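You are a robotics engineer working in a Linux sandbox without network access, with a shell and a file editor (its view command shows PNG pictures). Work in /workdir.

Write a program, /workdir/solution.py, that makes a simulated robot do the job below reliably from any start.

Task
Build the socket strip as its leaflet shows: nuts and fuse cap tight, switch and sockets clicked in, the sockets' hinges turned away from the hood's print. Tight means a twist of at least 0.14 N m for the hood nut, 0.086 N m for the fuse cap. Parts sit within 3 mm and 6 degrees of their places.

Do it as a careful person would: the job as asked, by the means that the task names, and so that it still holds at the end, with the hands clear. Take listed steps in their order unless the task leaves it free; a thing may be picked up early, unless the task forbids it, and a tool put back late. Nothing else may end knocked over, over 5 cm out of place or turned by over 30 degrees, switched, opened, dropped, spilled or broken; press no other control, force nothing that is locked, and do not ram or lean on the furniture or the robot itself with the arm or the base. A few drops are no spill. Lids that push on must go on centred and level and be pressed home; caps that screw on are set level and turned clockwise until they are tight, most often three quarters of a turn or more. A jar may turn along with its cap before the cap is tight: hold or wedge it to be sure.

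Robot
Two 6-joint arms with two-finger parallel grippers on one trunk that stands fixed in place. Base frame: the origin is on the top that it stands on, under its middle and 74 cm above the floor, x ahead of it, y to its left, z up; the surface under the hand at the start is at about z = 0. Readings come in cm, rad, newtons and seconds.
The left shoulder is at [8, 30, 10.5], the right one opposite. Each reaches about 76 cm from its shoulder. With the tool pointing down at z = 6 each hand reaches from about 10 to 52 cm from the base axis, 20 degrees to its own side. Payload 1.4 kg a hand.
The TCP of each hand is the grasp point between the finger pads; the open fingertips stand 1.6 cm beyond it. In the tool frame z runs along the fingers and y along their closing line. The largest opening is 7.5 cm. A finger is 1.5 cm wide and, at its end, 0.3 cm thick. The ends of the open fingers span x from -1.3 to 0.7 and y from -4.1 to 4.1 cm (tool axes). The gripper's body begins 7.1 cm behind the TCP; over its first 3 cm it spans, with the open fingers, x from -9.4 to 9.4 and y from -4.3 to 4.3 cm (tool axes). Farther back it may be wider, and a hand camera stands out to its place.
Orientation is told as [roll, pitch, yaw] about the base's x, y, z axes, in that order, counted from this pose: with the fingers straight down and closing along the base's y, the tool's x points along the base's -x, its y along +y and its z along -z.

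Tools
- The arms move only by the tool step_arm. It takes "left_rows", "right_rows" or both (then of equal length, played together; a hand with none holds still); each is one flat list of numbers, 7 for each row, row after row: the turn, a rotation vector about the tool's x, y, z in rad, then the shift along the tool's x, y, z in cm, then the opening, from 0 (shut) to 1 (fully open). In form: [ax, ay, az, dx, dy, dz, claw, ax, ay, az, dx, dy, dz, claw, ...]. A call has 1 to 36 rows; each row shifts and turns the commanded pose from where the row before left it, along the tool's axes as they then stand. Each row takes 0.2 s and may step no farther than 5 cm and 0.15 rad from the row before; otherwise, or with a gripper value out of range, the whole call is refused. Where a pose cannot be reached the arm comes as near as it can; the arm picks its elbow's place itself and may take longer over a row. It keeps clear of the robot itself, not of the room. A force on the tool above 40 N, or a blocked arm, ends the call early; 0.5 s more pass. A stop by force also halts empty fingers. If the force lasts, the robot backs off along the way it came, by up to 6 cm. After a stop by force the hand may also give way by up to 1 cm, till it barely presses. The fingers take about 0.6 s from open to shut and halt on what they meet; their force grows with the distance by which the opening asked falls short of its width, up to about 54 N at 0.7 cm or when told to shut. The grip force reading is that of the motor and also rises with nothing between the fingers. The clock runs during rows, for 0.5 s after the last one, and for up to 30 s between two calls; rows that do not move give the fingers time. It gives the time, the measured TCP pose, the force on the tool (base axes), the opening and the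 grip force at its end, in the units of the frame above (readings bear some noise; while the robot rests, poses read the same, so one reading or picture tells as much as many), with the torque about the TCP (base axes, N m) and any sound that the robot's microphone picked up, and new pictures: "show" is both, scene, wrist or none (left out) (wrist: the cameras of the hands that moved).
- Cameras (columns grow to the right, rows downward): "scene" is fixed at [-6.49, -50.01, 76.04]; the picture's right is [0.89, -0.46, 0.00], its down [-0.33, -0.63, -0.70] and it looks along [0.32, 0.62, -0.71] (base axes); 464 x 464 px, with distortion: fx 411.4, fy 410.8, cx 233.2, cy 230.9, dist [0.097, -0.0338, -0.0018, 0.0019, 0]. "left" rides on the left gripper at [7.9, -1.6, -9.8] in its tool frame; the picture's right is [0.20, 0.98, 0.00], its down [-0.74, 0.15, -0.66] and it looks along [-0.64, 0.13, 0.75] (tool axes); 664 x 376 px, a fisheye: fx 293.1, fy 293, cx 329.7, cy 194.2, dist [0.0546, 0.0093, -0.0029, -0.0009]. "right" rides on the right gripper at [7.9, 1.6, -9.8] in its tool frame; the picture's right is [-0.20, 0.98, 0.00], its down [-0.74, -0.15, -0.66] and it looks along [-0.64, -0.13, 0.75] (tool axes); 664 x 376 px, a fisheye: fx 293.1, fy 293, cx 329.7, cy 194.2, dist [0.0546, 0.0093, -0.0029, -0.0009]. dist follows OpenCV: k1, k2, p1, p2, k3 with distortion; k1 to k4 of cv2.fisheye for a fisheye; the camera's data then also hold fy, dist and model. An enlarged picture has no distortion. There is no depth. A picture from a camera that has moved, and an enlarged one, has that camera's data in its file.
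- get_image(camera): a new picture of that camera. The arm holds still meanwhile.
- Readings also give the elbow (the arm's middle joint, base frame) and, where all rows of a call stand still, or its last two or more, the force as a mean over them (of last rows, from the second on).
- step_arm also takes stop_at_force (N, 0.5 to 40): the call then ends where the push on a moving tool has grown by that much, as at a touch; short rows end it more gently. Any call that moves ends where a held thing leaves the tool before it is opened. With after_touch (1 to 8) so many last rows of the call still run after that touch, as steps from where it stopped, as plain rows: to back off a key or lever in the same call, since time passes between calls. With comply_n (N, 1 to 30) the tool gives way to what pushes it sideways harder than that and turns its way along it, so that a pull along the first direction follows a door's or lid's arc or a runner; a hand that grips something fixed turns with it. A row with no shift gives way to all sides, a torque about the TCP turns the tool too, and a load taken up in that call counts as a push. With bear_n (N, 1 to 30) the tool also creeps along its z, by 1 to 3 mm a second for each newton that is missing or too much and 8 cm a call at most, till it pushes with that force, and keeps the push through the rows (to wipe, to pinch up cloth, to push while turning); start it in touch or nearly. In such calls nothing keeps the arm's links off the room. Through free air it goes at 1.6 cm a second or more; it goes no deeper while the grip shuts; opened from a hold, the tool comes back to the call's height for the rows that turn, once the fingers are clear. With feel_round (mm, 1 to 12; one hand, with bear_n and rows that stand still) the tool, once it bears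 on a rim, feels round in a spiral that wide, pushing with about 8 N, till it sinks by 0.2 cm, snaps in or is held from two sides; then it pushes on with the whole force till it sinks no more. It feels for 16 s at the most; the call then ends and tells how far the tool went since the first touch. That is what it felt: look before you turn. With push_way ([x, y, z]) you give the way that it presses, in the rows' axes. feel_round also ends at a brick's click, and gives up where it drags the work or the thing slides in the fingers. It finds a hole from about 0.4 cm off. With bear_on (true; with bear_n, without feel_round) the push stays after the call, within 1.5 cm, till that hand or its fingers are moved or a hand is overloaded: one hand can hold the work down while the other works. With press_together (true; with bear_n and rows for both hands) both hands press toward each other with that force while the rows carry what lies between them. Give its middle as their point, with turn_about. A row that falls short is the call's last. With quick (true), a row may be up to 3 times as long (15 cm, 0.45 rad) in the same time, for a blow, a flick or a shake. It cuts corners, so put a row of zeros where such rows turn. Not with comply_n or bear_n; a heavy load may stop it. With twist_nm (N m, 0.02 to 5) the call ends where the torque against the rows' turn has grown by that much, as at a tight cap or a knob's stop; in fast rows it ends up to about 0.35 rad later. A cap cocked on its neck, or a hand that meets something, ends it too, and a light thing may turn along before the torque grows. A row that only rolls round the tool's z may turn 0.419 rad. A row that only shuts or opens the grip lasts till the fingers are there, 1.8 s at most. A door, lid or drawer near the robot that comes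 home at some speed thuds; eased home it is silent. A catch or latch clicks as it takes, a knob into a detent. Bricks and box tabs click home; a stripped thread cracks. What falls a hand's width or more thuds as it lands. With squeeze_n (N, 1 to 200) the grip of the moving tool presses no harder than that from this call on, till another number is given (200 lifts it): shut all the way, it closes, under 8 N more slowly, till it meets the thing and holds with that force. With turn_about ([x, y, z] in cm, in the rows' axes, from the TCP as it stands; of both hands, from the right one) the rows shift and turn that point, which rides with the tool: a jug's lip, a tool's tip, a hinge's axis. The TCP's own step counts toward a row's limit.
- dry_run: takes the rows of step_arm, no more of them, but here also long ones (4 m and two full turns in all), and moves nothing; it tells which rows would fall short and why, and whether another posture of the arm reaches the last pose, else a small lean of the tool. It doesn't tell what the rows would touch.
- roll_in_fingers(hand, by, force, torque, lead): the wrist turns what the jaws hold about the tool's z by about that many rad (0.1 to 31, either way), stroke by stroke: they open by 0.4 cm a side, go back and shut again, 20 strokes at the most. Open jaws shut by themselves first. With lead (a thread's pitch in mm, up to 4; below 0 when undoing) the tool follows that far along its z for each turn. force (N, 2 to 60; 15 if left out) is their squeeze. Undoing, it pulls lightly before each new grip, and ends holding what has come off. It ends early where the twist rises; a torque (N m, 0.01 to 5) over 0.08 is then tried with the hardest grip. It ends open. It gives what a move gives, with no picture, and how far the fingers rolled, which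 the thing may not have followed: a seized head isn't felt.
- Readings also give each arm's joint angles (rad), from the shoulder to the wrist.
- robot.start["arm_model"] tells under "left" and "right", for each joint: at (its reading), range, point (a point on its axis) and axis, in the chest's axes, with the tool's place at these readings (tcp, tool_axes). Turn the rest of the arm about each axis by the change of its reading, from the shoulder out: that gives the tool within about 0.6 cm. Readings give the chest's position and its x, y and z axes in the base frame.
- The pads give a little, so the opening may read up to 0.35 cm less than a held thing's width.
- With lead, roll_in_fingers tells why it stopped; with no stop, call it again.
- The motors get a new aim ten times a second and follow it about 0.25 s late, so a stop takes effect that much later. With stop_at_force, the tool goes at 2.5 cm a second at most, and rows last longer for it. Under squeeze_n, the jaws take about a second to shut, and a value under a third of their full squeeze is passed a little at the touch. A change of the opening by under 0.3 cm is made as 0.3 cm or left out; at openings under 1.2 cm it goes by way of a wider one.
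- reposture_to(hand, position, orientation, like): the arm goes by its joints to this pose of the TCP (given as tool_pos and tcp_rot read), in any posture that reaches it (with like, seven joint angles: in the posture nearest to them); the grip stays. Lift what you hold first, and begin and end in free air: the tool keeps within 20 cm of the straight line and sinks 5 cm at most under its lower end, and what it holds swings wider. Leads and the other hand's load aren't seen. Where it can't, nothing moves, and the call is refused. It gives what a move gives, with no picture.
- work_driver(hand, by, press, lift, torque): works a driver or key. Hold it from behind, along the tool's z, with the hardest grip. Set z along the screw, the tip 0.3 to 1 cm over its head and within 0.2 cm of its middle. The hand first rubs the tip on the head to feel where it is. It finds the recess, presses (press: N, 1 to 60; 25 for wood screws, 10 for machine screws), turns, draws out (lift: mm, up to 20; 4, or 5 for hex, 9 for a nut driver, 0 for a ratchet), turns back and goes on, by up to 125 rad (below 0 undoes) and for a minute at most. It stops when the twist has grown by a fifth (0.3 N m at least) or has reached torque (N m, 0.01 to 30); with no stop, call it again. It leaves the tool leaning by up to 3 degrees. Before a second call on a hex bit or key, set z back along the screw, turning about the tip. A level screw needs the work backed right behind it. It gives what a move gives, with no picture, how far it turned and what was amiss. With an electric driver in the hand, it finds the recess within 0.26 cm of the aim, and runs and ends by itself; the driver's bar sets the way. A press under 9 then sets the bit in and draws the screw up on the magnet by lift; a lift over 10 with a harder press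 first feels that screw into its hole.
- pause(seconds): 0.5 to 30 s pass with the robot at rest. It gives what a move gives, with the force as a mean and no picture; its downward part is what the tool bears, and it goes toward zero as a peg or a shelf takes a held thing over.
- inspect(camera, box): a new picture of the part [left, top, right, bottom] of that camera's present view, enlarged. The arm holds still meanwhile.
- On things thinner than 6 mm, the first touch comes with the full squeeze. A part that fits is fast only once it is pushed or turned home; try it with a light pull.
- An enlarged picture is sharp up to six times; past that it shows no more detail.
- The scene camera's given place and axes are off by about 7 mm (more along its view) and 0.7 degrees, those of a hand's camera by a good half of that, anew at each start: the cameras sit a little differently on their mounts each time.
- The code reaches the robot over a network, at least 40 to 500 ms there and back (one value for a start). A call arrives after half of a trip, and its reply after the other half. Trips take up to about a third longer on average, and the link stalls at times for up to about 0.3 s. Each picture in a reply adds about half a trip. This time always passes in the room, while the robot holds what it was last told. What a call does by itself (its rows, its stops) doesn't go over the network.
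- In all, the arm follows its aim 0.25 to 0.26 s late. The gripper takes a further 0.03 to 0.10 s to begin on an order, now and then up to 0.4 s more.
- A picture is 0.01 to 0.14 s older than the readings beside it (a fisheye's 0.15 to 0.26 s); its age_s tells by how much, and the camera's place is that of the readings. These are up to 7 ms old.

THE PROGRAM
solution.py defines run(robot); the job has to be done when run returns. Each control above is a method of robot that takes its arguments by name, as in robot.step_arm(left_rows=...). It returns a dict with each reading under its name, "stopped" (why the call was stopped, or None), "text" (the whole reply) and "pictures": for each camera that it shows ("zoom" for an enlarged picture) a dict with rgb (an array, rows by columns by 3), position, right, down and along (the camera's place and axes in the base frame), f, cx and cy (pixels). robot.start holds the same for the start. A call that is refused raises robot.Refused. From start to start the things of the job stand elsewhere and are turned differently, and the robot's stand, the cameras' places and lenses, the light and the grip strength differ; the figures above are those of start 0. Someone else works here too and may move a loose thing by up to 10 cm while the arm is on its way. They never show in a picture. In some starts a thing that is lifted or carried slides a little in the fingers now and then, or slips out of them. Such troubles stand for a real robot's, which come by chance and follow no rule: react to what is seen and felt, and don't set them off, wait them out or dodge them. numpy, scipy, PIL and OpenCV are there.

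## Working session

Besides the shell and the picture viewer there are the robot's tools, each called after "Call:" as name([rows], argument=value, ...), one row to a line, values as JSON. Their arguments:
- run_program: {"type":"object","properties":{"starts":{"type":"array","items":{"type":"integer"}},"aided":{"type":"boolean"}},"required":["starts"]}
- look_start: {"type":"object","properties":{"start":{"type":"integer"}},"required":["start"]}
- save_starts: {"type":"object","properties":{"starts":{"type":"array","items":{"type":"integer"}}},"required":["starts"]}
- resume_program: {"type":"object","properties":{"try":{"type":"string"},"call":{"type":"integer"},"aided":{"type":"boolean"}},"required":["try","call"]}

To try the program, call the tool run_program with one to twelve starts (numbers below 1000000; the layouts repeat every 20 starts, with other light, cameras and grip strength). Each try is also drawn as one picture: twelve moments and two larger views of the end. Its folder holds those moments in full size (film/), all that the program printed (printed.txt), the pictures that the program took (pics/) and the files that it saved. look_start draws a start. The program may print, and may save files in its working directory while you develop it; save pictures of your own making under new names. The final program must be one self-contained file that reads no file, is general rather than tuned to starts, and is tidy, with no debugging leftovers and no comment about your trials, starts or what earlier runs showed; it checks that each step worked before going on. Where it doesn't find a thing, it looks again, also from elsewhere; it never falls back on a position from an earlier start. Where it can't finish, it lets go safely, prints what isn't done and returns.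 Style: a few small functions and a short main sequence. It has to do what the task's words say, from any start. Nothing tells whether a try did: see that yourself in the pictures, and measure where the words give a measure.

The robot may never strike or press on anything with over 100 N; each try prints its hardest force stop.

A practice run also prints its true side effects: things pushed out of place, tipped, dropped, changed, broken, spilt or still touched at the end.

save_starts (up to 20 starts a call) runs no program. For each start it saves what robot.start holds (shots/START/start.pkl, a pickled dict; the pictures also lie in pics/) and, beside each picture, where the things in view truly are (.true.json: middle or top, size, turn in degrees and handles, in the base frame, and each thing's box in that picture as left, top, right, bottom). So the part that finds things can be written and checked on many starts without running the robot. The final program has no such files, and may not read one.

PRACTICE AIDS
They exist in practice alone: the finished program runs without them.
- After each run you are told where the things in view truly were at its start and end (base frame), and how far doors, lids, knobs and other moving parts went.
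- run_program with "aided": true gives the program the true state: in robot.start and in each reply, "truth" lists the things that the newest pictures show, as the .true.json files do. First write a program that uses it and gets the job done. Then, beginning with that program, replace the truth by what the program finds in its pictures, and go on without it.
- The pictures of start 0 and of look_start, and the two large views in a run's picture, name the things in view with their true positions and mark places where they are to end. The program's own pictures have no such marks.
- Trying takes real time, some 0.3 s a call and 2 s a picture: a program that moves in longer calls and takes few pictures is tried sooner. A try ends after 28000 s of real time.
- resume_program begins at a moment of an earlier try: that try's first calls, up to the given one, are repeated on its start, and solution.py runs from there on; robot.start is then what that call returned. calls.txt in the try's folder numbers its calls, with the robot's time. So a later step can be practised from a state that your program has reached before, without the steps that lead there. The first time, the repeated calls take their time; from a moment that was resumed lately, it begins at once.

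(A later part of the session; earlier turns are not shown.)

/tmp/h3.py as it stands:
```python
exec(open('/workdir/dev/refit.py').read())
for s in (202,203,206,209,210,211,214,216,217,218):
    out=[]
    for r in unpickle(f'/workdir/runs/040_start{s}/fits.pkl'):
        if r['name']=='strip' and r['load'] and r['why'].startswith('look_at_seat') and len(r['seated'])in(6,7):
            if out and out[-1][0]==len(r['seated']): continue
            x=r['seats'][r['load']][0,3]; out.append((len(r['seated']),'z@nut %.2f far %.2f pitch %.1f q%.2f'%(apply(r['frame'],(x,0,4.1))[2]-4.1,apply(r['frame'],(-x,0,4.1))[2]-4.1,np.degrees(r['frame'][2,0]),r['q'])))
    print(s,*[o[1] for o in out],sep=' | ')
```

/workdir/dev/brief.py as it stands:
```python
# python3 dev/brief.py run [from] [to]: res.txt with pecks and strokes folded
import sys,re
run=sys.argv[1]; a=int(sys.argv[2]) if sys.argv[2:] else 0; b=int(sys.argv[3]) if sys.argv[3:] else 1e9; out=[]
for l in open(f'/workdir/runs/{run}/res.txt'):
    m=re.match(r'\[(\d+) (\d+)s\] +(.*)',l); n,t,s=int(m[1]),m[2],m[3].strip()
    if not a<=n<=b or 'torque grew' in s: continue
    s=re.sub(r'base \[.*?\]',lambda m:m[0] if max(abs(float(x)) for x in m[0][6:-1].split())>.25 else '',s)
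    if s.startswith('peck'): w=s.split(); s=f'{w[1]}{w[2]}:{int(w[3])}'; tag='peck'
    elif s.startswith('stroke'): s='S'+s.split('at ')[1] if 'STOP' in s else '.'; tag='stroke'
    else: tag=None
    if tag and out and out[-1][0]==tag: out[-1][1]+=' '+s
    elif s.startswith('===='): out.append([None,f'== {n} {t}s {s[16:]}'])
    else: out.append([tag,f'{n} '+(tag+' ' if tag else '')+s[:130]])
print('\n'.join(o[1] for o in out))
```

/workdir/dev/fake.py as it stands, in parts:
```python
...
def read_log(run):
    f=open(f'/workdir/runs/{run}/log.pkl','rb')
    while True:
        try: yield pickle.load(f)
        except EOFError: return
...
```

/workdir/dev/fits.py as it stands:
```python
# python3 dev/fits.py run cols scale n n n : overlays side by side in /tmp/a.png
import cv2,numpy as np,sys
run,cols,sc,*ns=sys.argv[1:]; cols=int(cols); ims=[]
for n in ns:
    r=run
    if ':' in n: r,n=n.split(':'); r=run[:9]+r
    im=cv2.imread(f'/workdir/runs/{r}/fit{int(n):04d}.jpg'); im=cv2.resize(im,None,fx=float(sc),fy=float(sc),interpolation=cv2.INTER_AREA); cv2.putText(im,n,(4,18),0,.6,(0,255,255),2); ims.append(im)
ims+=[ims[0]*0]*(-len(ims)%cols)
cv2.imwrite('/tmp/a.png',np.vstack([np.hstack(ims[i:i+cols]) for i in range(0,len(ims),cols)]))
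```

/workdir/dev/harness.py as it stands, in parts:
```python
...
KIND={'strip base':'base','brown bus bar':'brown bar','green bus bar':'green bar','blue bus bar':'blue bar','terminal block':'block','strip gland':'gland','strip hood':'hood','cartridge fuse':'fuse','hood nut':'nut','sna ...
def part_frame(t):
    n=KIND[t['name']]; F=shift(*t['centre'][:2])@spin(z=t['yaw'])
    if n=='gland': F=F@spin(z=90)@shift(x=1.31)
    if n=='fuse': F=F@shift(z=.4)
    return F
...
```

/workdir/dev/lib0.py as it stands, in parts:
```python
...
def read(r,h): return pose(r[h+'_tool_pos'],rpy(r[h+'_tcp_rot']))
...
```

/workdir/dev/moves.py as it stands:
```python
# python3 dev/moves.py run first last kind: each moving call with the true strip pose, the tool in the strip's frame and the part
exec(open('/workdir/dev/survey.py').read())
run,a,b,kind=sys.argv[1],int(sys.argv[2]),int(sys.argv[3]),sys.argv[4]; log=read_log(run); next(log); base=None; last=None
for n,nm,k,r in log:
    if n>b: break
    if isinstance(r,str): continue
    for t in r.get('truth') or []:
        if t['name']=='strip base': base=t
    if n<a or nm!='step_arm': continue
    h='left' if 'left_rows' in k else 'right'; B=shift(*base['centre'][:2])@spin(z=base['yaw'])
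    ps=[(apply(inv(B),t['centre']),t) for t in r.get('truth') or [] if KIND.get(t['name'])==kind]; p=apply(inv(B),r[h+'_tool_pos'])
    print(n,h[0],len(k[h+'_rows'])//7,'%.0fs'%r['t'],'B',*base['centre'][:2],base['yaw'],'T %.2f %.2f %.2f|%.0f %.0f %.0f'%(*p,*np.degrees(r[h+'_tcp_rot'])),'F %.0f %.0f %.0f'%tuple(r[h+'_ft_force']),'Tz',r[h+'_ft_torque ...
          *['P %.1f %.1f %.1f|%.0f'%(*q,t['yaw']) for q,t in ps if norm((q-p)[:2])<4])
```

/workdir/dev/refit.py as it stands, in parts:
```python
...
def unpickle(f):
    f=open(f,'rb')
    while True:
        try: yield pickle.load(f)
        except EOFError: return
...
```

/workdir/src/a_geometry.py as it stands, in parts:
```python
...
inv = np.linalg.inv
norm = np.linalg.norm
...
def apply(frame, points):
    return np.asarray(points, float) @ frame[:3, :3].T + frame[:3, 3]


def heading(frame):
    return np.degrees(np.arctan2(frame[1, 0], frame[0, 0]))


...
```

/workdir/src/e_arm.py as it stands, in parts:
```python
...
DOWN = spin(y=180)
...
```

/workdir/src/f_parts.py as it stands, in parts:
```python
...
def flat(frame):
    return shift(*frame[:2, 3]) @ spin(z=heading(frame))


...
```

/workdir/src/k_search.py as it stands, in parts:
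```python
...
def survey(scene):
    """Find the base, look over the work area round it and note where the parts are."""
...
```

```bash
cd /workdir && export OMP_NUM_THREADS=1 && sed -i "s/ and r\['why'\].startswith('look_at_seat')//" /tmp/h3.py && python3 /tmp/h3.py; python3 dev/fits.py 040_start213 2 0.9 198 200
```

```text
202 | z@nut -0.27 far -0.25 pitch 0.0 q0.63 | z@nut 0.00 far 0.27 pitch -0.5 q0.57
203 | z@nut -0.01 far -0.10 pitch -0.2 q0.72 | z@nut 0.17 far -0.03 pitch 0.4 q0.44
206 | z@nut 0.00 far 0.13 pitch 0.3 q0.84 | z@nut -0.08 far -0.16 pitch 0.2 q0.48
209 | z@nut -0.06 far -0.20 pitch -0.3 q0.40
210 | z@nut -0.16 far -0.36 pitch -0.4 q0.60 | z@nut -0.03 far -0.27 pitch 0.5 q0.90
211 | z@nut -0.03 far 0.07 pitch 0.2 q0.80 | z@nut 0.05 far 0.24 pitch -0.4 q0.43
214 | z@nut -0.04 far 0.07 pitch 0.2 q0.83 | z@nut -0.01 far -0.18 pitch 0.4 q0.69
216 | z@nut 0.03 far 0.06 pitch 0.1 q0.35 | z@nut -0.10 far -0.38 pitch 0.6 q0.67
217 | z@nut 0.06 far -0.10 pitch -0.3 q0.52 | z@nut 0.19 far 0.17 pitch 0.0 q0.53
218 | z@nut -0.08 far -0.23 pitch -0.3 q0.60 | z@nut -0.03 far 0.23 pitch -0.5 q0.48
```

View /tmp/a.png

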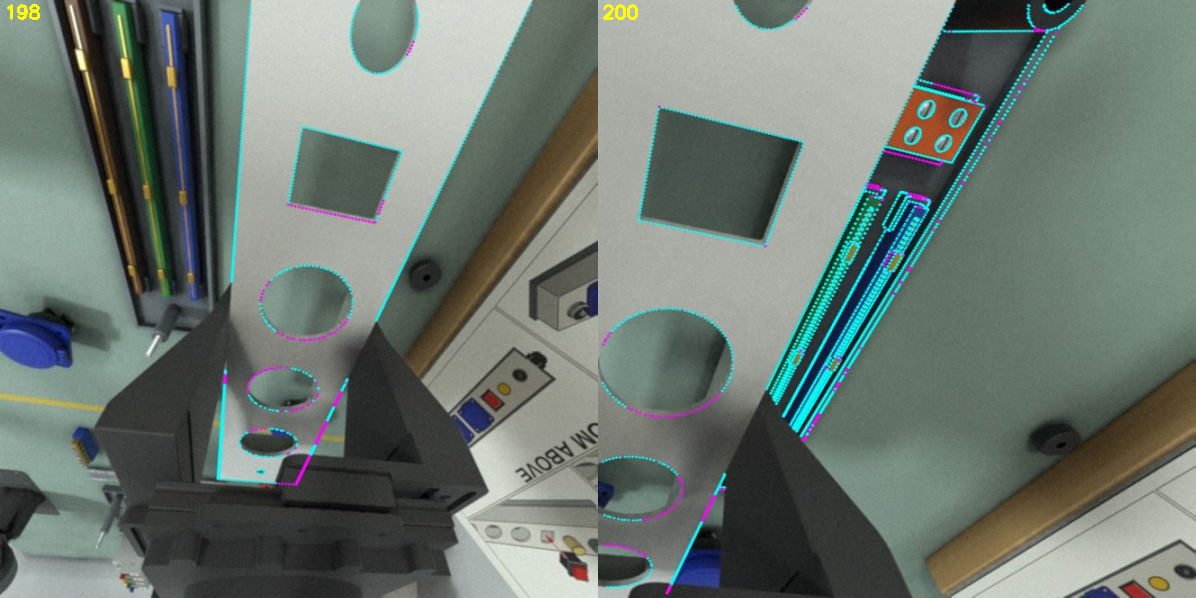

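```bash
cd /workdir && export OMP_NUM_THREADS=1 && cat > dev/errs.py <<'E'
# python3 dev/errs.py run first last: fits of things on the table against the truth
exec(open('/workdir/dev/refit.py').read())
def errors(run,a=0,b=1e9):
    seen={}
    for r in unpickle(f'/workdir/runs/{run}/fits.pkl'):
        if not a<=r['n']<=b or not r['truth']: continue
        nm={'strip':'base','holder':'fuse'}.get(r['name'],r['name'])
        T=[part_frame(t) for t in r['truth'] if KIND.get(t['name'])==nm and (t['centre'][2]<2.1 and nm!='socket' or nm=='base' or nm=='socket' and t['centre'][2]<2)]
        if not T or r['name']=='fuse' or r['prior'][2,3]>.2: continue
        T=flat(min(T,key=lambda F:norm((F-r['frame'])[:2,3])))
        if r['n'] not in seen or r['q']>seen[r['n']][0]['q']: seen[r['n']]=(r,T)
    return list(seen.values())
if __name__=='__main__':
    for r,T in errors(sys.argv[1],int(sys.argv[2]),int(sys.argv[3])):
        t=r['tool']; c=apply(inv(r['frame']),t[:3,3])*[1,0,0] if r['name'] in('base','strip') else np.zeros(3); c=np.clip(c,-15,15)
        print(r['n'],r['hand'][0],r['name'],'q%.2f'%r['q'],'err',(apply(r['frame'],c)-apply(T,c)).round(2),'lean',np.degrees(r['frame'][:2,2]).round(1),'tool',t[:3,3].round(0),'yaw %.0f'%heading(t@DOWN),'z',t[:2,2].round(2),r['why'][:22])
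E
python3 dev/errs.py 040_start202 170 430; python3 dev/brief.py 040_start202 400 440
```

```text
172 l base q0.72 err [0.01 0.16 0.  ] lean [ 0.5 -0.2] tool [34. 21.  3.] yaw 85 z [ 0.01 -0.02] measure/<genexpr>
176 l base q0.71 err [0.01 0.17 0.03] lean [ 0.4 -0. ] tool [34. 21.  4.] yaw 85 z [-0.   -0.02] measure/<genexpr>
179 l hood q0.85 err [0.03 0.06 0.25] lean [ 0.6 -0. ] tool [46. 12.  6.] yaw 80 z [-0.01  0.  ] reach_for/confirm
186 l base q0.73 err [ 0.03 -0.01  0.08] lean [-0.4  0.2] tool [25. 16.  9.] yaw -95 z [-0.02  0.01] measure/<genexpr>
203 r nut q0.62 err [-0.22  0.22 -0.22] lean [0.6 0.3] tool [ 52. -11.   4.] yaw 32 z [0.28 0.18] reach_for/confirm
218 l nut q0.73 err [-0.31 -0.19  0.23] lean [-0.2  0.5] tool [25. -3.  4.] yaw -149 z [0. 0.] reach_for/confirm
226 l strip q0.63 err [-0.29  0.34 -0.27] lean [0.1 0. ] tool [34. 28.  8.] yaw -95 z [-0.02  0.01] measure/<genexpr>
232 l strip q0.62 err [-0.1   0.28 -0.03] lean [-0.1 -0. ] tool [34. 28.  8.] yaw -95 z [-0.01  0.01] measure/<genexpr>
257 l strip q0.60 err [-0.05  0.13 -0.05] lean [0.2 0.1] tool [34. 28.  6.] yaw -114 z [-0.   -0.01] measure/<genexpr>
282 l strip q0.63 err [-0.03  0.33 -0.02] lean [0.1 0. ] tool [34. 28.  6.] yaw -114 z [-0.01 -0.  ] measure/<genexpr>
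297 l strip q0.65 err [-0.    0.28 -0.01] lean [0. 0.] tool [34. 28.  6.] yaw -105 z [-0.   -0.01] measure/<genexpr>
310 r nut q0.66 err [-0.05 -0.13 -0.2 ] lean [0.4 1.5] tool [ 41. -13.   4.] yaw -59 z [-0.  0.] reach_for/confirm
317 r strip q0.57 err [-0.04  0.18  0.  ] lean [ 1.3 -0.7] tool [32.  1.  9.] yaw 145 z [-0.  0.] measure/<genexpr>
323 r strip q0.49 err [0.   0.07 0.09] lean [ 1.  -0.3] tool [32.  1.  8.] yaw 146 z [-0.03  0.  ] measure/<genexpr>
348 r strip q0.58 err [ 0.38 -0.01 -0.08] lean [-0.1  0. ] tool [33.  1.  6.] yaw -55 z [ 0.   -0.01] measure/<genexpr>
363 r strip q0.48 err [ 0.32  0.12 -0.06] lean [-1.1  0.4] tool [32.  1.  6.] yaw -46 z [-0.   -0.01] measure/<genexpr>
376 r strip q0.63 err [ 0.15  0.05 -0.02] lean [-0.1  0. ] tool [33.  1.  6.] yaw -55 z [ 0.01 -0.01] measure/<genexpr>
397 r strip q0.73 err [0.08 0.21 0.07] lean [-0.9 -0.1] tool [33.  1.  6.] yaw 83 z [ 0.01 -0.  ] measure/<genexpr>
410 l holder q0.71 err [-0.98  0.2  -0.71] lean [ 0.9 -1.3] tool [51. 36.  8.] yaw 2 z [0.2  0.01] reach_for/confirm
418 l strip q0.68 err [ 1.75 -0.24  1.25] lean [-3.2  0.4] tool [32. 24.  9.] yaw -4 z [0.15 0.14] measure/<genexpr>
423 l strip q0.76 err [-0.52  0.49 -0.5 ] lean [ 1.  -0.5] tool [32. 24. 10.] yaw -3 z [0.22 0.14] measure/<genexpr>
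405 stroke S2
== 406 967s fuse
410 pick fuse (49.8 35.0 0.4|2) left cost 3.0 yaw 0 tilt 10 lean 0 to (33.7 24.2 5.0|-2)
416 grip off (+80 -3 +36|-8.2 +0.8 +0.5) w 0.5
418 sight (-180 +80 +165|+1.2 +6.7 -2.1) base [ 0.8 -0.4] w 0.49
419 peck -5-5:179
423 FAILURE the fuse is not to be seen at its seat
423 SEARCH strip
429 place strip (33.4 15.1 0.0|-91)
429 FAILURE no hand can take the fuse
429 SEARCH strip
432 place strip (33.3 15.1 0.0|-91)
432 FAILURE no hand can take the fuse
432 SEARCH strip
435 place strip (33.4 15.1 0.0|-91)
435 FAILURE no hand can take the fuse
435 SEARCH strip
438 place strip (33.4 15.1 0.0|-91)
438 FAILURE no hand can take the fuse
438 FAILURE the fuse could not be fitted
439 END cpu 98
```

```bash
cd /workdir && export OMP_NUM_THREADS=1 && sed -n '/^\[406\]/,/^\[419\]/p' runs/040_start202/trace.txt | cut -c1-200; cat > /tmp/k.py <<'E'
exec(open('/workdir/dev/survey.py').read())
log=read_log('040_start202'); next(log)
for n,nm,k,r in log:
    if n>418: break
    if n>=408 and not isinstance(r,str):
        if nm=='inspect': z=r['pictures']['zoom']; print(n,{a:b for a,b in z.items() if a!='rgb'},r['text'][:300])
        elif nm=='step_arm':
            print(n,r['t'],r['left_joint angles'],r['left_tool_pos'],r['left_tcp_rot'])
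            if n==409: print(np.reshape(k['left_rows'],(-1,7))[-8:])
E
python3 /tmp/k.py; python3 dev/fits.py 040_start202 2 0.8 410 418
```

```text
[406] step_arm {'right_rows': 7} t 967.4 [32.56, 0.87, 8.11] F [-6.0, -6.8, -2.3] w 3.37 
[406] RES ==== CHECKPOINT fuse
[407] step_arm {'right_rows': 18} t 971.7 [27.0, -34.94, 20.9] F [2.1, 0.8, 3.1] w 3.37 
[408] dry_run {'left_rows': 14} t None None F None w None every row is in reach
[409] step_arm {'left_rows': 12} t 975.0 [50.71, 35.13, 7.47] F [3.3, 1.4, 2.6] w 2.0 
[410]   fit holder q=0.71 n=279 d=[-0.75 -0.14 -0.71] [1.3 0.8 0.2]
[410]   spot holder q=0.70 n=279 (49.7 35.0 -0.7|2)
[410]   fit holder q=0.71 n=279 d=[-0.75 -0.14 -0.71] [1.3 0.8 0.2]
[410]   fit holder q=0.64 n=279 d=[-0.75 -0.17 -0.66] [ 0.1  0.2 -0.2]
[410] RES pick fuse (49.8 35.0 0.4|2) left cost 3.0 yaw 0 tilt 10 lean 0 to (33.7 24.2 5.0|-2)
[411] step_arm {'left_rows': 2} t 976.4 [49.12, 34.49, 3.42] F [5.4, 0.9, -0.2] w 2.0 
[412] step_arm {'left_rows': 9} t 978.9 [49.45, 34.41, 3.62] F [-2.3, -0.2, -0.4] w 2.0 
[413] step_arm {'left_rows': 1, 'squeeze_n': 15} t 981.0 [49.44, 34.45, 3.63] F [2.2, 0.3, 1.0] w 0.5 
[414] step_arm {'left_rows': 7} t 983.0 [49.36, 34.37, 5.27] F [-3.4, 0.2, -0.9] w 0.5 
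[415] step_arm {'left_rows': 6} t 984.8 [49.61, 34.42, 10.14] F [4.7, -0.2, 0.9] w 0.5 
[416]   fit fuse q=0.07 n=124 d=[ 0.2  -0.04  0.06] [ 0.1  0.3 -0. ]
[416]   fit fuse q=0.28 n=93 d=[ 0.8  -0.03  0.34] [-8.2  0.8  0.5]
[416] RES    grip off (+80 -3 +36|-8.2 +0.8 +0.5) w 0.5
[417] step_arm {'left_rows': 9} t 987.4 [31.66, 24.72, 8.45] F [0.6, 0.7, -0.9] w 0.49 
[418]   fit strip q=0.68 n=398 d=[0.38 1.32 1.33] [ 3.2 -0.4  1.6]
[418]   fit strip q=0.35 n=395 d=[0.37 1.29 1.24] [ 0.3 -0.1  1.9]
[418]   fit fuse q=0.20 n=67 d=[ 0.04 -0.03  0.05] [ 0.2  0.7 -0.1]
[418] RES   sight (-180 +80 +165|+1.2 +6.7 -2.1) base [ 0.8 -0.4] w 0.49
[419] step_arm {'left_rows': 13} t 992.7 [33.01, 23.94, 8.27] F [0.3, -0.5, -0.5] w 0.49 
409 975.0 [-0.112, 0.871, 0.0, 0.766, 1.407, 1.552, -0.098] [50.71, 35.13, 7.47] [-0.01, -0.098, 0.014]
[[ 0.008  0.04   0.024 -2.68  -0.29   2.05   0.267]
 [ 0.008  0.04   0.024 -2.45  -0.29   2.44   0.267]
 [ 0.008  0.04   0.024 -2.19  -0.29   2.83   0.267]
 [ 0.008  0.04   0.023 -1.89  -0.29   3.15   0.267]
 [ 0.008  0.04   0.023 -1.54  -0.31   3.46   0.267]
 [ 0.004  0.035 -0.001  0.14   0.02   1.32   0.267]
 [-0.001 -0.009  0.     0.09   0.02   1.19   0.267]
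 [-0.     0.    -0.     0.    -0.     0.     0.267]]
410 {'position': array([41.85, 33.49, 16.39]), 'right': array([-0.213,  0.977, -0.03 ]), 'down': array([0.669, 0.168, 0.724]), 'along': array([ 0.712,  0.135, -0.689]), 'f': 1275.7, 'cx': 352.1, 'cy': 794.9, 'age_s': 0.23} 4.35 times; it has an f, cx and cy of its own
411 976.4 [-0.101, 0.833, 0.0, 1.002, 1.265, 1.55, -0.096] [49.12, 34.49, 3.42] [-0.016, -0.042, 0.005]
412 978.9 [-0.099, 0.836, 0.0, 0.99, 1.265, 1.548, -0.094] [49.45, 34.41, 3.62] [-0.018, -0.054, 0.005]
413 981.0 [-0.101, 0.836, 0.0, 0.99, 1.264, 1.548, -0.094] [49.44, 34.45, 3.63] [-0.017, -0.054, 0.007]
414 983.0 [-0.099, 0.846, 0.0, 0.904, 1.347, 1.55, -0.094] [49.36, 34.37, 5.27] [-0.017, -0.044, 0.005]
415 984.8 [-0.099, 0.822, 0.0, 0.747, 1.473, 1.55, -0.094] [49.61, 34.42, 10.14] [-0.012, -0.099, 0.003]
416 {'position': array([40.73, 32.88, 19.04]), 'right': array([-0.204,  0.979, -0.032]), 'down': array([0.669, 0.163, 0.725]), 'along': array([ 0.715,  0.126, -0.688]), 'f': 1224.2, 'cx': 333.0, 'cy': 495.6, 'age_s': 0.24} 4.18 times; it has an f, cx and cy of its own
417 987.4 [0.281, 0.154, 0.0, 1.829, 1.178, 1.74, 0.182] [31.66, 24.72, 8.45] [0.171, -0.013, -0.101]
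418 {'position': array([23.11, 22.35, 17.5 ]), 'right': array([-0.104,  0.98 ,  0.168]), 'down': array([ 0.737, -0.037,  0.675]), 'along': array([ 0.668,  0.193, -0.719]), 'f': 912.4, 'cx': 376.5, 'cy': 417.8, 'age_s': 0.256} 3.11 times; it has an f, cx and cy of its own
```

View /tmp/a.png

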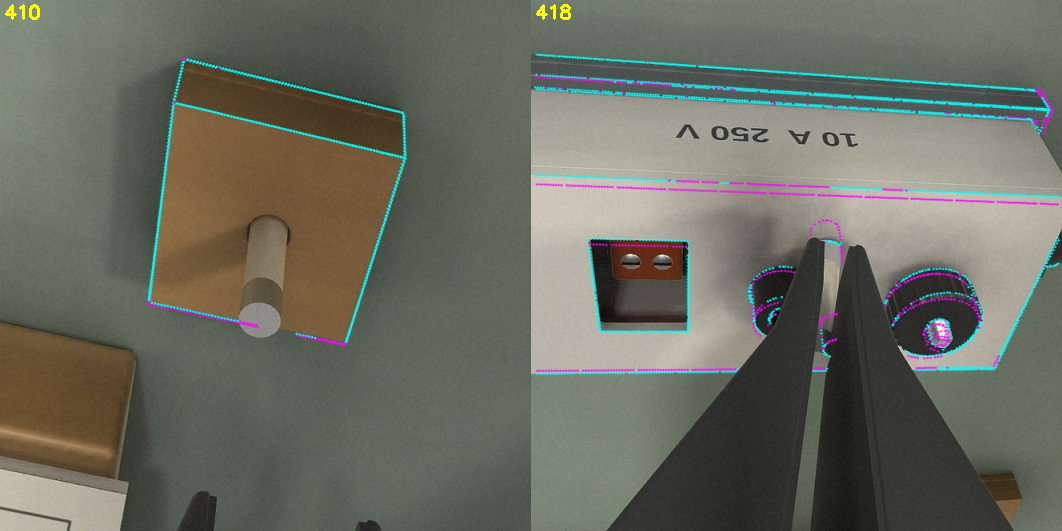

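```bash
cd /workdir && export OMP_NUM_THREADS=1 && cat > /tmp/k.py <<'E'
__name__='x'; exec(open('/workdir/dev/errs.py').read())
import re
rows=[]
for s in (202,203,206,209,210,211,213,214,216,217,218):
    run=f'040_start{s}'; log=read_log(run); next(log); info={}; last=None; gaps=[]; pt=None; pn=None
    for n,nm,k,r in log:
        if isinstance(r,str): continue
        if nm=='step_arm':
            h='left' if 'left_rows' in k else 'right'; R=np.reshape(k[h+'_rows'],(-1,7))
            if pn==n-1 and len(R)>1: gaps.append(r['t']-pt-.2*len(R)-.5)
            pt,pn=r['t'],n; last=(n,h,R,r)
        if nm=='inspect' and last and last[0]==n-1 and last[1]==k['camera']:
            R=last[2]; info[n]=(norm(R[-6:,3:6],axis=1).sum(),r['pictures']['zoom']['age_s'],len(R))
    lat=np.percentile(gaps,20); E=[]
    for r,T in errors(run,60):
        if r['n'] in info and r['q']>.4:
            c=np.clip(apply(inv(r['frame']),r['tool'][:3,3])*[1,0,0],-15,15) if r['name'] in('base','strip') else np.zeros(3)
            E.append((s,lat,*info[r['n']],apply(r['frame'],c)[2],r['name'] in('base','strip')))
    E=np.array(E); rows.append(E); fast=E[:,2]>8
    print(s,'lat %.2f'%lat,'fast n%d mean %.2f sd %.2f'%(fast.sum(),E[fast,5].mean(),E[fast,5].std()),'slow n%d mean %.2f sd %.2f'%((~fast).sum(),E[~fast,5].mean(),E[~fast,5].std()),'age',E[:,3].min(),E[:,3].max())
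E
python3 /tmp/k.py
```

```text
202 lat 0.10 fast n13 mean 0.02 sd 0.43 slow n24 mean -0.06 sd 0.14 age 0.209 0.259
203 lat 0.50 fast n22 mean 0.03 sd 0.17 slow n40 mean 0.01 sd 0.09 age 0.188 0.247
206 lat 0.20 fast n12 mean 0.10 sd 0.15 slow n39 mean 0.02 sd 0.08 age 0.167 0.199
209 lat 0.30 fast n5 mean 0.19 sd 0.13 slow n20 mean 0.01 sd 0.09 age 0.233 0.256
210 lat 0.20 fast n14 mean 0.07 sd 0.21 slow n38 mean 0.02 sd 0.10 age 0.207 0.257
211 lat 0.30 fast n12 mean -0.04 sd 0.18 slow n51 mean 0.02 sd 0.10 age 0.153 0.218
213 lat 0.40 fast n6 mean -0.04 sd 0.16 slow n15 mean -0.04 sd 0.14 age 0.174 0.204
214 lat 0.20 fast n18 mean 0.07 sd 0.16 slow n39 mean 0.01 sd 0.09 age 0.18 0.235
216 lat 0.10 fast n23 mean -0.01 sd 0.15 slow n40 mean 0.01 sd 0.10 age 0.163 0.246
217 lat 0.40 fast n20 mean 0.01 sd 0.09 slow n46 mean 0.01 sd 0.08 age 0.166 0.255
218 lat 0.10 fast n25 mean 0.02 sd 0.15 slow n32 mean 0.02 sd 0.08 age 0.171 0.23
```

```bash
cd /workdir && export OMP_NUM_THREADS=1 && for s in 039_start200 040_start{202,203,206,210,211,214,216,217,218}; do echo $s $(grep -h "fit fuse" runs/$s/trace.txt | awk '{print $4}' | tr '\n' ' '); echo "    " $(python3 dev/brief.py $s | awk '/^==.*fuse/{f=1} /^==.*cap/{f=0} f' | grep -E "grip off|peck|touch|seating" | cut -c1-130| tr '\n' ' '); done
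```

```text
039_start200 q=0.67 q=0.57 q=0.52 q=0.76 q=0.60
     397 grip off (-0 +6 +8|+0.4 -0.0 -0.0) w 0.51 400 peck +10+6:266 -1+2:263 -4-3:263 -3-6:263 +15-4:264 -6-6:263 +8-3:266 -7+8:264 -11-11:263 +9-5:263 -14-0:264 +6-10:263 +8+8:26 415 peck +6-7:266 +5-2:263 -2+0:262 +1-4:262 +1+6:263 -2+2:263 +9-0:265 -4+16:195 -2+11:142 427 seating (-2 +2 +11|-0.5 -0.1 +0.1)
040_start202 q=0.07 q=0.28 q=0.20 q=0.10 q=0.09
     416 grip off (+80 -3 +36|-8.2 +0.8 +0.5) w 0.5 419 peck -5-5:179
040_start203 q=0.66 q=0.66 q=0.63 q=0.63 q=0.71 q=0.71
     409 grip off (-4 +2 +29|+0.9 +0.4 +0.0) w 0.53 412 peck +10+9:269 413 touch (+14 +0 +263|+0.1 -0.7 -0.1) 414 peck +4+0:263 +4+1:263 -10-3:264 +4+1:264 +4+1:263 +6+3:264 420 touch (+10 -1 +263|+0.1 -0.6 -0.0) 421 peck +5-1:262 -5-2:263 +5+2:263 -12+1:198 -10-0:128 429 seating (-2 +1 +15|-0.4 -0.7 -0.0)
040_start206 q=0.67 q=0.51 q=0.64 q=0.71 q=0.58
     404 grip off (-1 +12 +14|+0.4 -0.2 -0.1) w 0.49 407 peck -13+0:269 408 touch (-9 -3 +263|+0.0 +1.0 -0.1) 409 peck +6+3:192 +5+4:138 414 seating (+0 +3 +10|+0.0 -0.1 +0.0)
040_start210 q=0.55 q=0.59 q=0.71 q=0.70
     415 grip off (+4 +2 -2|+0.4 -0.2 -0.0) w 0.53 418 peck -2-0:188 -5-7:136 423 seating (-0 -1 +17|+0.3 -0.3 -0.0)
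040_start211 q=0.61 q=0.51 q=0.55 q=0.69 q=0.49
     489 grip off (+8 +2 +25|-0.2 -0.3 +0.0) w 0.5 492 peck -5+22:270 493 touch (-3 +14 +263|+0.3 +0.0 +0.1) 494 peck +2+5:263 +4+7:264 +4+3:264 +0+4:205 +2-3:140 502 seating (+2 +0 +8|-0.0 -0.3 -0.1)
040_start214 q=0.64 q=0.52 q=0.61 q=0.62
     419 grip off (-1 +4 +4|+0.2 -0.2 +0.0) w 0.5 422 peck +2+7:171 426 seating (+1 +5 +22|-1.5 +0.3 +0.0)
040_start216 q=0.62 q=0.35 q=0.74 q=0.63
     404 grip off (-0 +1 +14|+0.4 +0.2 -0.0) w 0.51 407 peck -2-4:188 -2-4:126 412 seating (+3 -3 +15|+0.6 +0.7 +0.1)
040_start217 q=0.53 q=0.51 q=0.57 q=0.54 q=0.68 q=0.66
     379 grip off (+1 -4 -2|+0.0 -0.2 +0.0) w 0.51 382 peck -5-5:268 383 touch (-3 +7 +263|-0.2 -0.1 +0.2) 384 peck -8+1:263 -2+5:263 +14-5:265 -1+5:263 -8+1:262 -10+3:262 390 touch (-9 +5 +263|+0.2 +1.1 -0.2) 391 peck -6+6:262 +2+2:263 -7+5:264 -8-4:264 +6-8:192 -2-8:140 400 seating (-1 -1 +13|+0.5 -0.1 +0.0)
040_start218 q=0.61 q=0.58 q=0.67 q=0.66 q=0.77 q=0.80
     397 grip off (+9 +17 +21|+0.6 -0.3 -0.0) w 0.5 400 peck -3+9:267 401 touch (-4 +3 +263|+0.3 +0.7 -0.1) 402 peck -14-2:265 -2+4:265 +10+1:264 +9+1:264 -4+0:266 +5-3:265 408 touch (+5 -8 +263|-0.3 +0.8 +0.3) 409 peck +2+1:200 +1+3:148 414 seating (+1 +4 +15|-0.8 +0.1 +0.0)
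```

```bash
cd /workdir && export OMP_NUM_THREADS=1 && for s in 203 206 210 211 214 216 217 218; do echo == $s; python3 dev/brief.py 040_start$s | grep -E "FAILURE|ELSEWHERE|SEARCH strip|SEARCH base| ! |REFUSED|fast False" | cut -c1-150; done; for s in 203 206 210 214 216 217 218; do echo $s $(grep CHECKPOINT runs/040_start$s/res.txt | awk '{gsub(/s\]/,"",$2); printf "%s:%d ", prev, $2-t; t=$2; prev=substr($5,1,3)}') $(tail -1 runs/040_start$s/res.txt); done
```

```text
== 203
6 SEARCH base
134 FAILURE the left hand does not get to its grip
136 SEARCH base
== 206
6 SEARCH base
156 ! stops so far: 1 | stopped in row 13 (left hand): the arm was blocked (arm near the robot's body); the commanded pose is now the 
158 FAILURE the arm was stopped on its way
158 SEARCH base
591 FAILURE the strip is not where it was
591 SEARCH strip
== 210
6 SEARCH base
174 ELSEWHERE hood (46.5 6.4 0.0|-98) -> (48.1 -2.7 0.0|-98)
585 ELSEWHERE socket (34.8 -18.0 0.0|71) -> (34.9 -18.0 0.0|-109)
594 FAILURE the strip is not where it was
594 SEARCH strip
== 211
6 SEARCH base
257 ELSEWHERE hood (43.3 11.5 0.0|-90) -> (40.0 14.8 0.0|-87)
573 ELSEWHERE switch (50.7 9.4 0.0|-57) -> (50.9 9.0 0.0|123)
608 FAILURE the left fingers missed their grip
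610 SEARCH strip
621 FAILURE the left fingers missed their grip
623 SEARCH strip
632 ! left hand out of reach, approached as far as the arm can: row 5 (row 5: the arm would meet the other arm; short by 1.5 cm and 0.
633 REFUSED reposture_to it found no way there; nothing moved
637 SEARCH strip
646 FAILURE the left hand does not get to its grip
648 SEARCH strip
657 FAILURE the left hand does not get to its grip
657 FAILURE the switch could not be fitted
== 214
6 SEARCH base
505 ELSEWHERE switch (12.9 12.2 0.0|95) -> (13.1 11.6 0.0|-85)
== 216
6 SEARCH base
215 FAILURE the strip is not where it was
215 SEARCH strip
== 217
6 SEARCH base
510 ELSEWHERE socket (19.1 -6.6 0.0|-60) -> (13.8 -5.9 0.0|-56)
== 218
6 SEARCH base
618 FAILURE the strip is not where it was
618 SEARCH strip
203 :130 bro:63 gre:58 blu:60 gla:108 blo:40 hoo:47 nut:276 nut:314 fus:78 cap:184 swi:67 soc:108 soc:84 [628 1700s] END cpu 164
206 :121 bro:51 gre:55 blu:73 gla:40 blo:57 hoo:74 nut:261 nut:276 fus:49 cap:174 swi:59 soc:91 soc:80 [608 1535s] END cpu 171
210 :135 bro:57 gre:54 blu:54 gla:41 blo:41 hoo:146 nut:263 nut:296 fus:41 cap:176 swi:57 soc:103 soc:70 [612 1611s] END cpu 180
214 :110 bro:90 gre:47 blu:56 gla:45 blo:35 hoo:53 nut:253 nut:333 fus:37 cap:211 swi:56 soc:95 soc:89 [657 1608s] END cpu 175
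216 :118 bro:51 gre:51 blu:50 gla:38 blo:66 hoo:57 nut:269 nut:282 fus:28 cap:209 swi:53 soc:81 soc:132 [646 1546s] END cpu 189
217 :119 bro:62 gre:61 blu:64 gla:45 blo:41 hoo:62 nut:303 nut:296 fus:86 cap:184 swi:60 soc:99 soc:92 [600 1647s] END cpu 167
218 :110 bro:53 gre:53 blu:52 gla:79 blo:35 hoo:62 nut:271 nut:262 fus:67 cap:174 swi:96 soc:104 soc:92 [637 1582s] END cpu 170
```

```bash
cd /workdir && export OMP_NUM_THREADS=1 && sed -n '/^\[12[6-9]\]/,/^\[134\] RES/p' runs/040_start203/trace.txt | cut -c1-170; python3 dev/moves.py 040_start203 128 136 gland;  python3 dev/brief.py 040_start203 134 175; sed -n '/^\[15[0-9]\]/,/^\[158\] RES/p' runs/040_start206/trace.txt | cut -c1-420 | tail -12; python3 dev/brief.py 040_start206 158 184
```

```text
[126] step_arm {'left_rows': 1} t 306.1 [35.38, 17.03, 4.09] F [2.6, -2.5, 0.4] w 3.53 
[127]   fit base q=0.67 n=882 d=[-0.14 -0.06  0.07] [ 0.2 -0.3  0.1]
[127]   fit base q=0.70 n=855 d=[-0.15 -0.07  0.08] [ 0. -0.  0.]
[127]   fit blue bar q=0.71 n=491 d=[ 0.02 -0.03 -0.01] [-3.9  0.1 -0. ]
[127]   fit blue bar q=0.46 n=486 d=[ 0.15  0.03 -0.02] [-2.7  0.3  0.3]
[127]   fit blue bar q=0.49 n=506 d=[-0.02  0.   -0.04] [-4.1  0.1 -0.3]
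[127]   fit blue bar q=0.38 n=506 d=[ 0.11  0.03 -0.07] [-4.1  0.1 -0. ]
[127] RES   bar (0, 0) (+2 -3 -1|-3.9 +0.1 -0.0) base [-0.1  0.1]
[128] step_arm {'left_rows': 4} t 311.2 [35.31, 17.1, 4.73] F [3.2, -2.2, -0.1] w 3.53 
[128] RES ==== CHECKPOINT gland
[129] dry_run {'left_rows': 17} t None None F None w None every row is in reach
[130] step_arm {'left_rows': 16} t 315.9 [49.14, 44.92, 5.89] F [0.8, -0.2, 1.4] w 4.13 
[131]   fit gland q=0.71 n=340 d=[ 0.24 -0.19  0.21] [-0.8 -0.2  0.3]
[131]   spot gland q=0.72 n=340 (47.7 46.4 0.2|132)
[131]   fit gland q=0.71 n=340 d=[ 0.24 -0.19  0.21] [-0.8 -0.2  0.3]
[131]   fit gland q=0.70 n=340 d=[ 0.24 -0.18  0.22] [-0.2 -0.1  0.1]
[131] RES pick gland (47.7 46.3 0.0|132) left cost 2.4 yaw 180 tilt 0 lean 0 to (31.8 34.4 2.1|-86)
[132] step_arm {'left_rows': 2} t 318.9 [49.12, 45.17, 3.48] F [2.9, 0.0, 2.1] w 4.13 
[133] step_arm {'left_rows': 9} t 321.7 [49.07, 45.12, 3.17] F [3.9, 1.2, 4.7] w 4.09 
[134] step_arm {'left_rows': 9} t 324.5 [49.07, 45.13, 3.07] F [-8.4, -1.7, 3.1] w 4.09 
[134] RES FAILURE the left hand does not get to its grip
128 l 4 311s B 33.0 19.5 -87.0 T 2.52 2.18 4.73|-2 1 -87 F 3 -2 -0 Tz 0.03 w 3.53 
130 l 16 316s B 33.0 19.5 -87.0 T -24.54 17.45 5.89|-0 1 -49 F 1 -0 1 Tz 0.05 w 4.13  P -24.9 17.2 1.2|42
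132 l 2 319s B 33.0 19.5 -87.0 T -24.79 17.44 3.48|-1 0 -48 F 3 0 2 Tz 0.03 w 4.13  P -24.9 17.2 1.2|42
133 l 9 322s B 33.0 19.5 -87.0 T -24.74 17.39 3.17|-1 0 -48 F 4 1 5 Tz -0.07 w 4.09  P -24.9 17.2 1.2|42
134 l 9 324s B 33.0 19.5 -87.0 T -24.75 17.39 3.07|-1 1 -48 F -8 -2 3 Tz -0.07 w 4.09  P -24.9 17.2 1.2|42
135 l 10 328s B 33.0 19.5 -87.0 T -24.79 17.34 6.19|-1 1 -48 F 2 0 -0 Tz 0.04 w 4.13  P -24.9 17.2 1.2|42
136 l 5 330s B 33.0 19.5 -87.0 T -24.85 17.41 8.48|2 -1 -48 F 6 1 2 Tz -0.02 w 4.13  P -24.9 17.2 1.2|42
134 FAILURE the left hand does not get to its grip
136 SEARCH base
139 place base (32.7 19.5 0.0|-87)
142 pick gland (47.6 46.4 0.0|132) left cost 1.9 yaw 0 tilt -15 lean 0 to (43.0 43.5 0.0|120)
148 grip off (-2 -1 +31|+0.4 -1.5 -0.1) w 2.66
156 pick gland (43.0 43.5 0.0|118) left cost 0.8 yaw 0 tilt 0 lean 0 to (31.9 34.4 2.1|-87)
162 grip off (-14 -1 +26|+0.3 -1.4 -0.3) w 2.66
164 sight (-9 -16 +264|-0.5 +0.9 +0.5)  w 2.66
166 peck +1-26:96
167 sight (-2 +3 +95|-0.6 +0.4 -0.7)  w 2.66
168 peck -3+4:33 -8+6:11
173 seating (+1 +2 -4|+0.6 -1.5 +0.4) 
== 173 419s block
[599] step_arm {'left_rows': 7} t 1520.6 [34.47, 4.07, 5.75] F [-0.6, -0.3, 33.1] w 4.29 heard: snap | stops so far: 1
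[600] step_arm {'left_rows': 3} t 1521.9 [34.6, 3.92, 6.48] F [4.4, -3.9, 5.5] w 4.29 stops so far: 1
[601]   fit strip q=0.28 n=277 d=[-0.13  0.02  0.05] [-0.2  0.5  0.1]
[602] step_arm {'left_rows': 4} t 1525.3 [34.64, 3.8, 6.57] F [-1.2, 0.2, -4.0] w 4.29 stops so far: 1
[603]   fit strip q=0.29 n=282 d=[-0.02  0.04  0.13] [-0.3  0.5  0.1]
[604] step_arm {'left_rows': 2} t 1528.4 [34.72, 3.78, 6.5] F [3.3, -2.3, 2.3] w 4.29 stops so far: 1
[604] RES   fast True
[605] step_arm {'left_rows': 1} t 1529.3 [34.69, 3.77, 6.51] F [-2.7, 2.4, -1.8] w 4.29 stops so far: 1
[606] step_arm {'left_rows': 1} t 1530.3 [34.7, 3.75, 6.51] F [-0.7, -0.4, 0.2] w 5.12 stops so far: 1
[607] step_arm {'left_rows': 6} t 1532.2 [34.59, 3.81, 7.89] F [-2.6, 1.7, -1.3] w 5.12 stops so far: 1
[608] step_arm {'left_rows': 12} t 1535.4 [27.35, 34.2, 20.54] F [2.0, -1.6, 3.0] w 5.12 stops so far: 1
[608] RES END cpu 171
158 FAILURE the arm was stopped on its way
158 SEARCH base
162 place base (31.9 11.3 0.0|-86)
167 pick block (15.6 35.8 0.0|142) left cost 4.9 yaw 270 tilt 0 lean 0 to (31.5 17.5 0.8|94)
172 grip off (+1 +7 -8|+0.3 -0.3 +0.1) w 1.72
174 sight (+20 +21 +138|+0.4 -0.3 +0.6)  w 1.72
176 peck -8+4:-6
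177 sight (+0 -3 -4|-0.2 -0.6 -0.5)  w 1.72
181 seating (-5 +1 -2|+0.5 +0.3 -0.0) 
== 181 397s hood
184 pick hood (44.1 9.4 0.0|-87) left cost 1.9 yaw 0 tilt 0 lean 0 to (31.9 11.2 2.2|-86)
```

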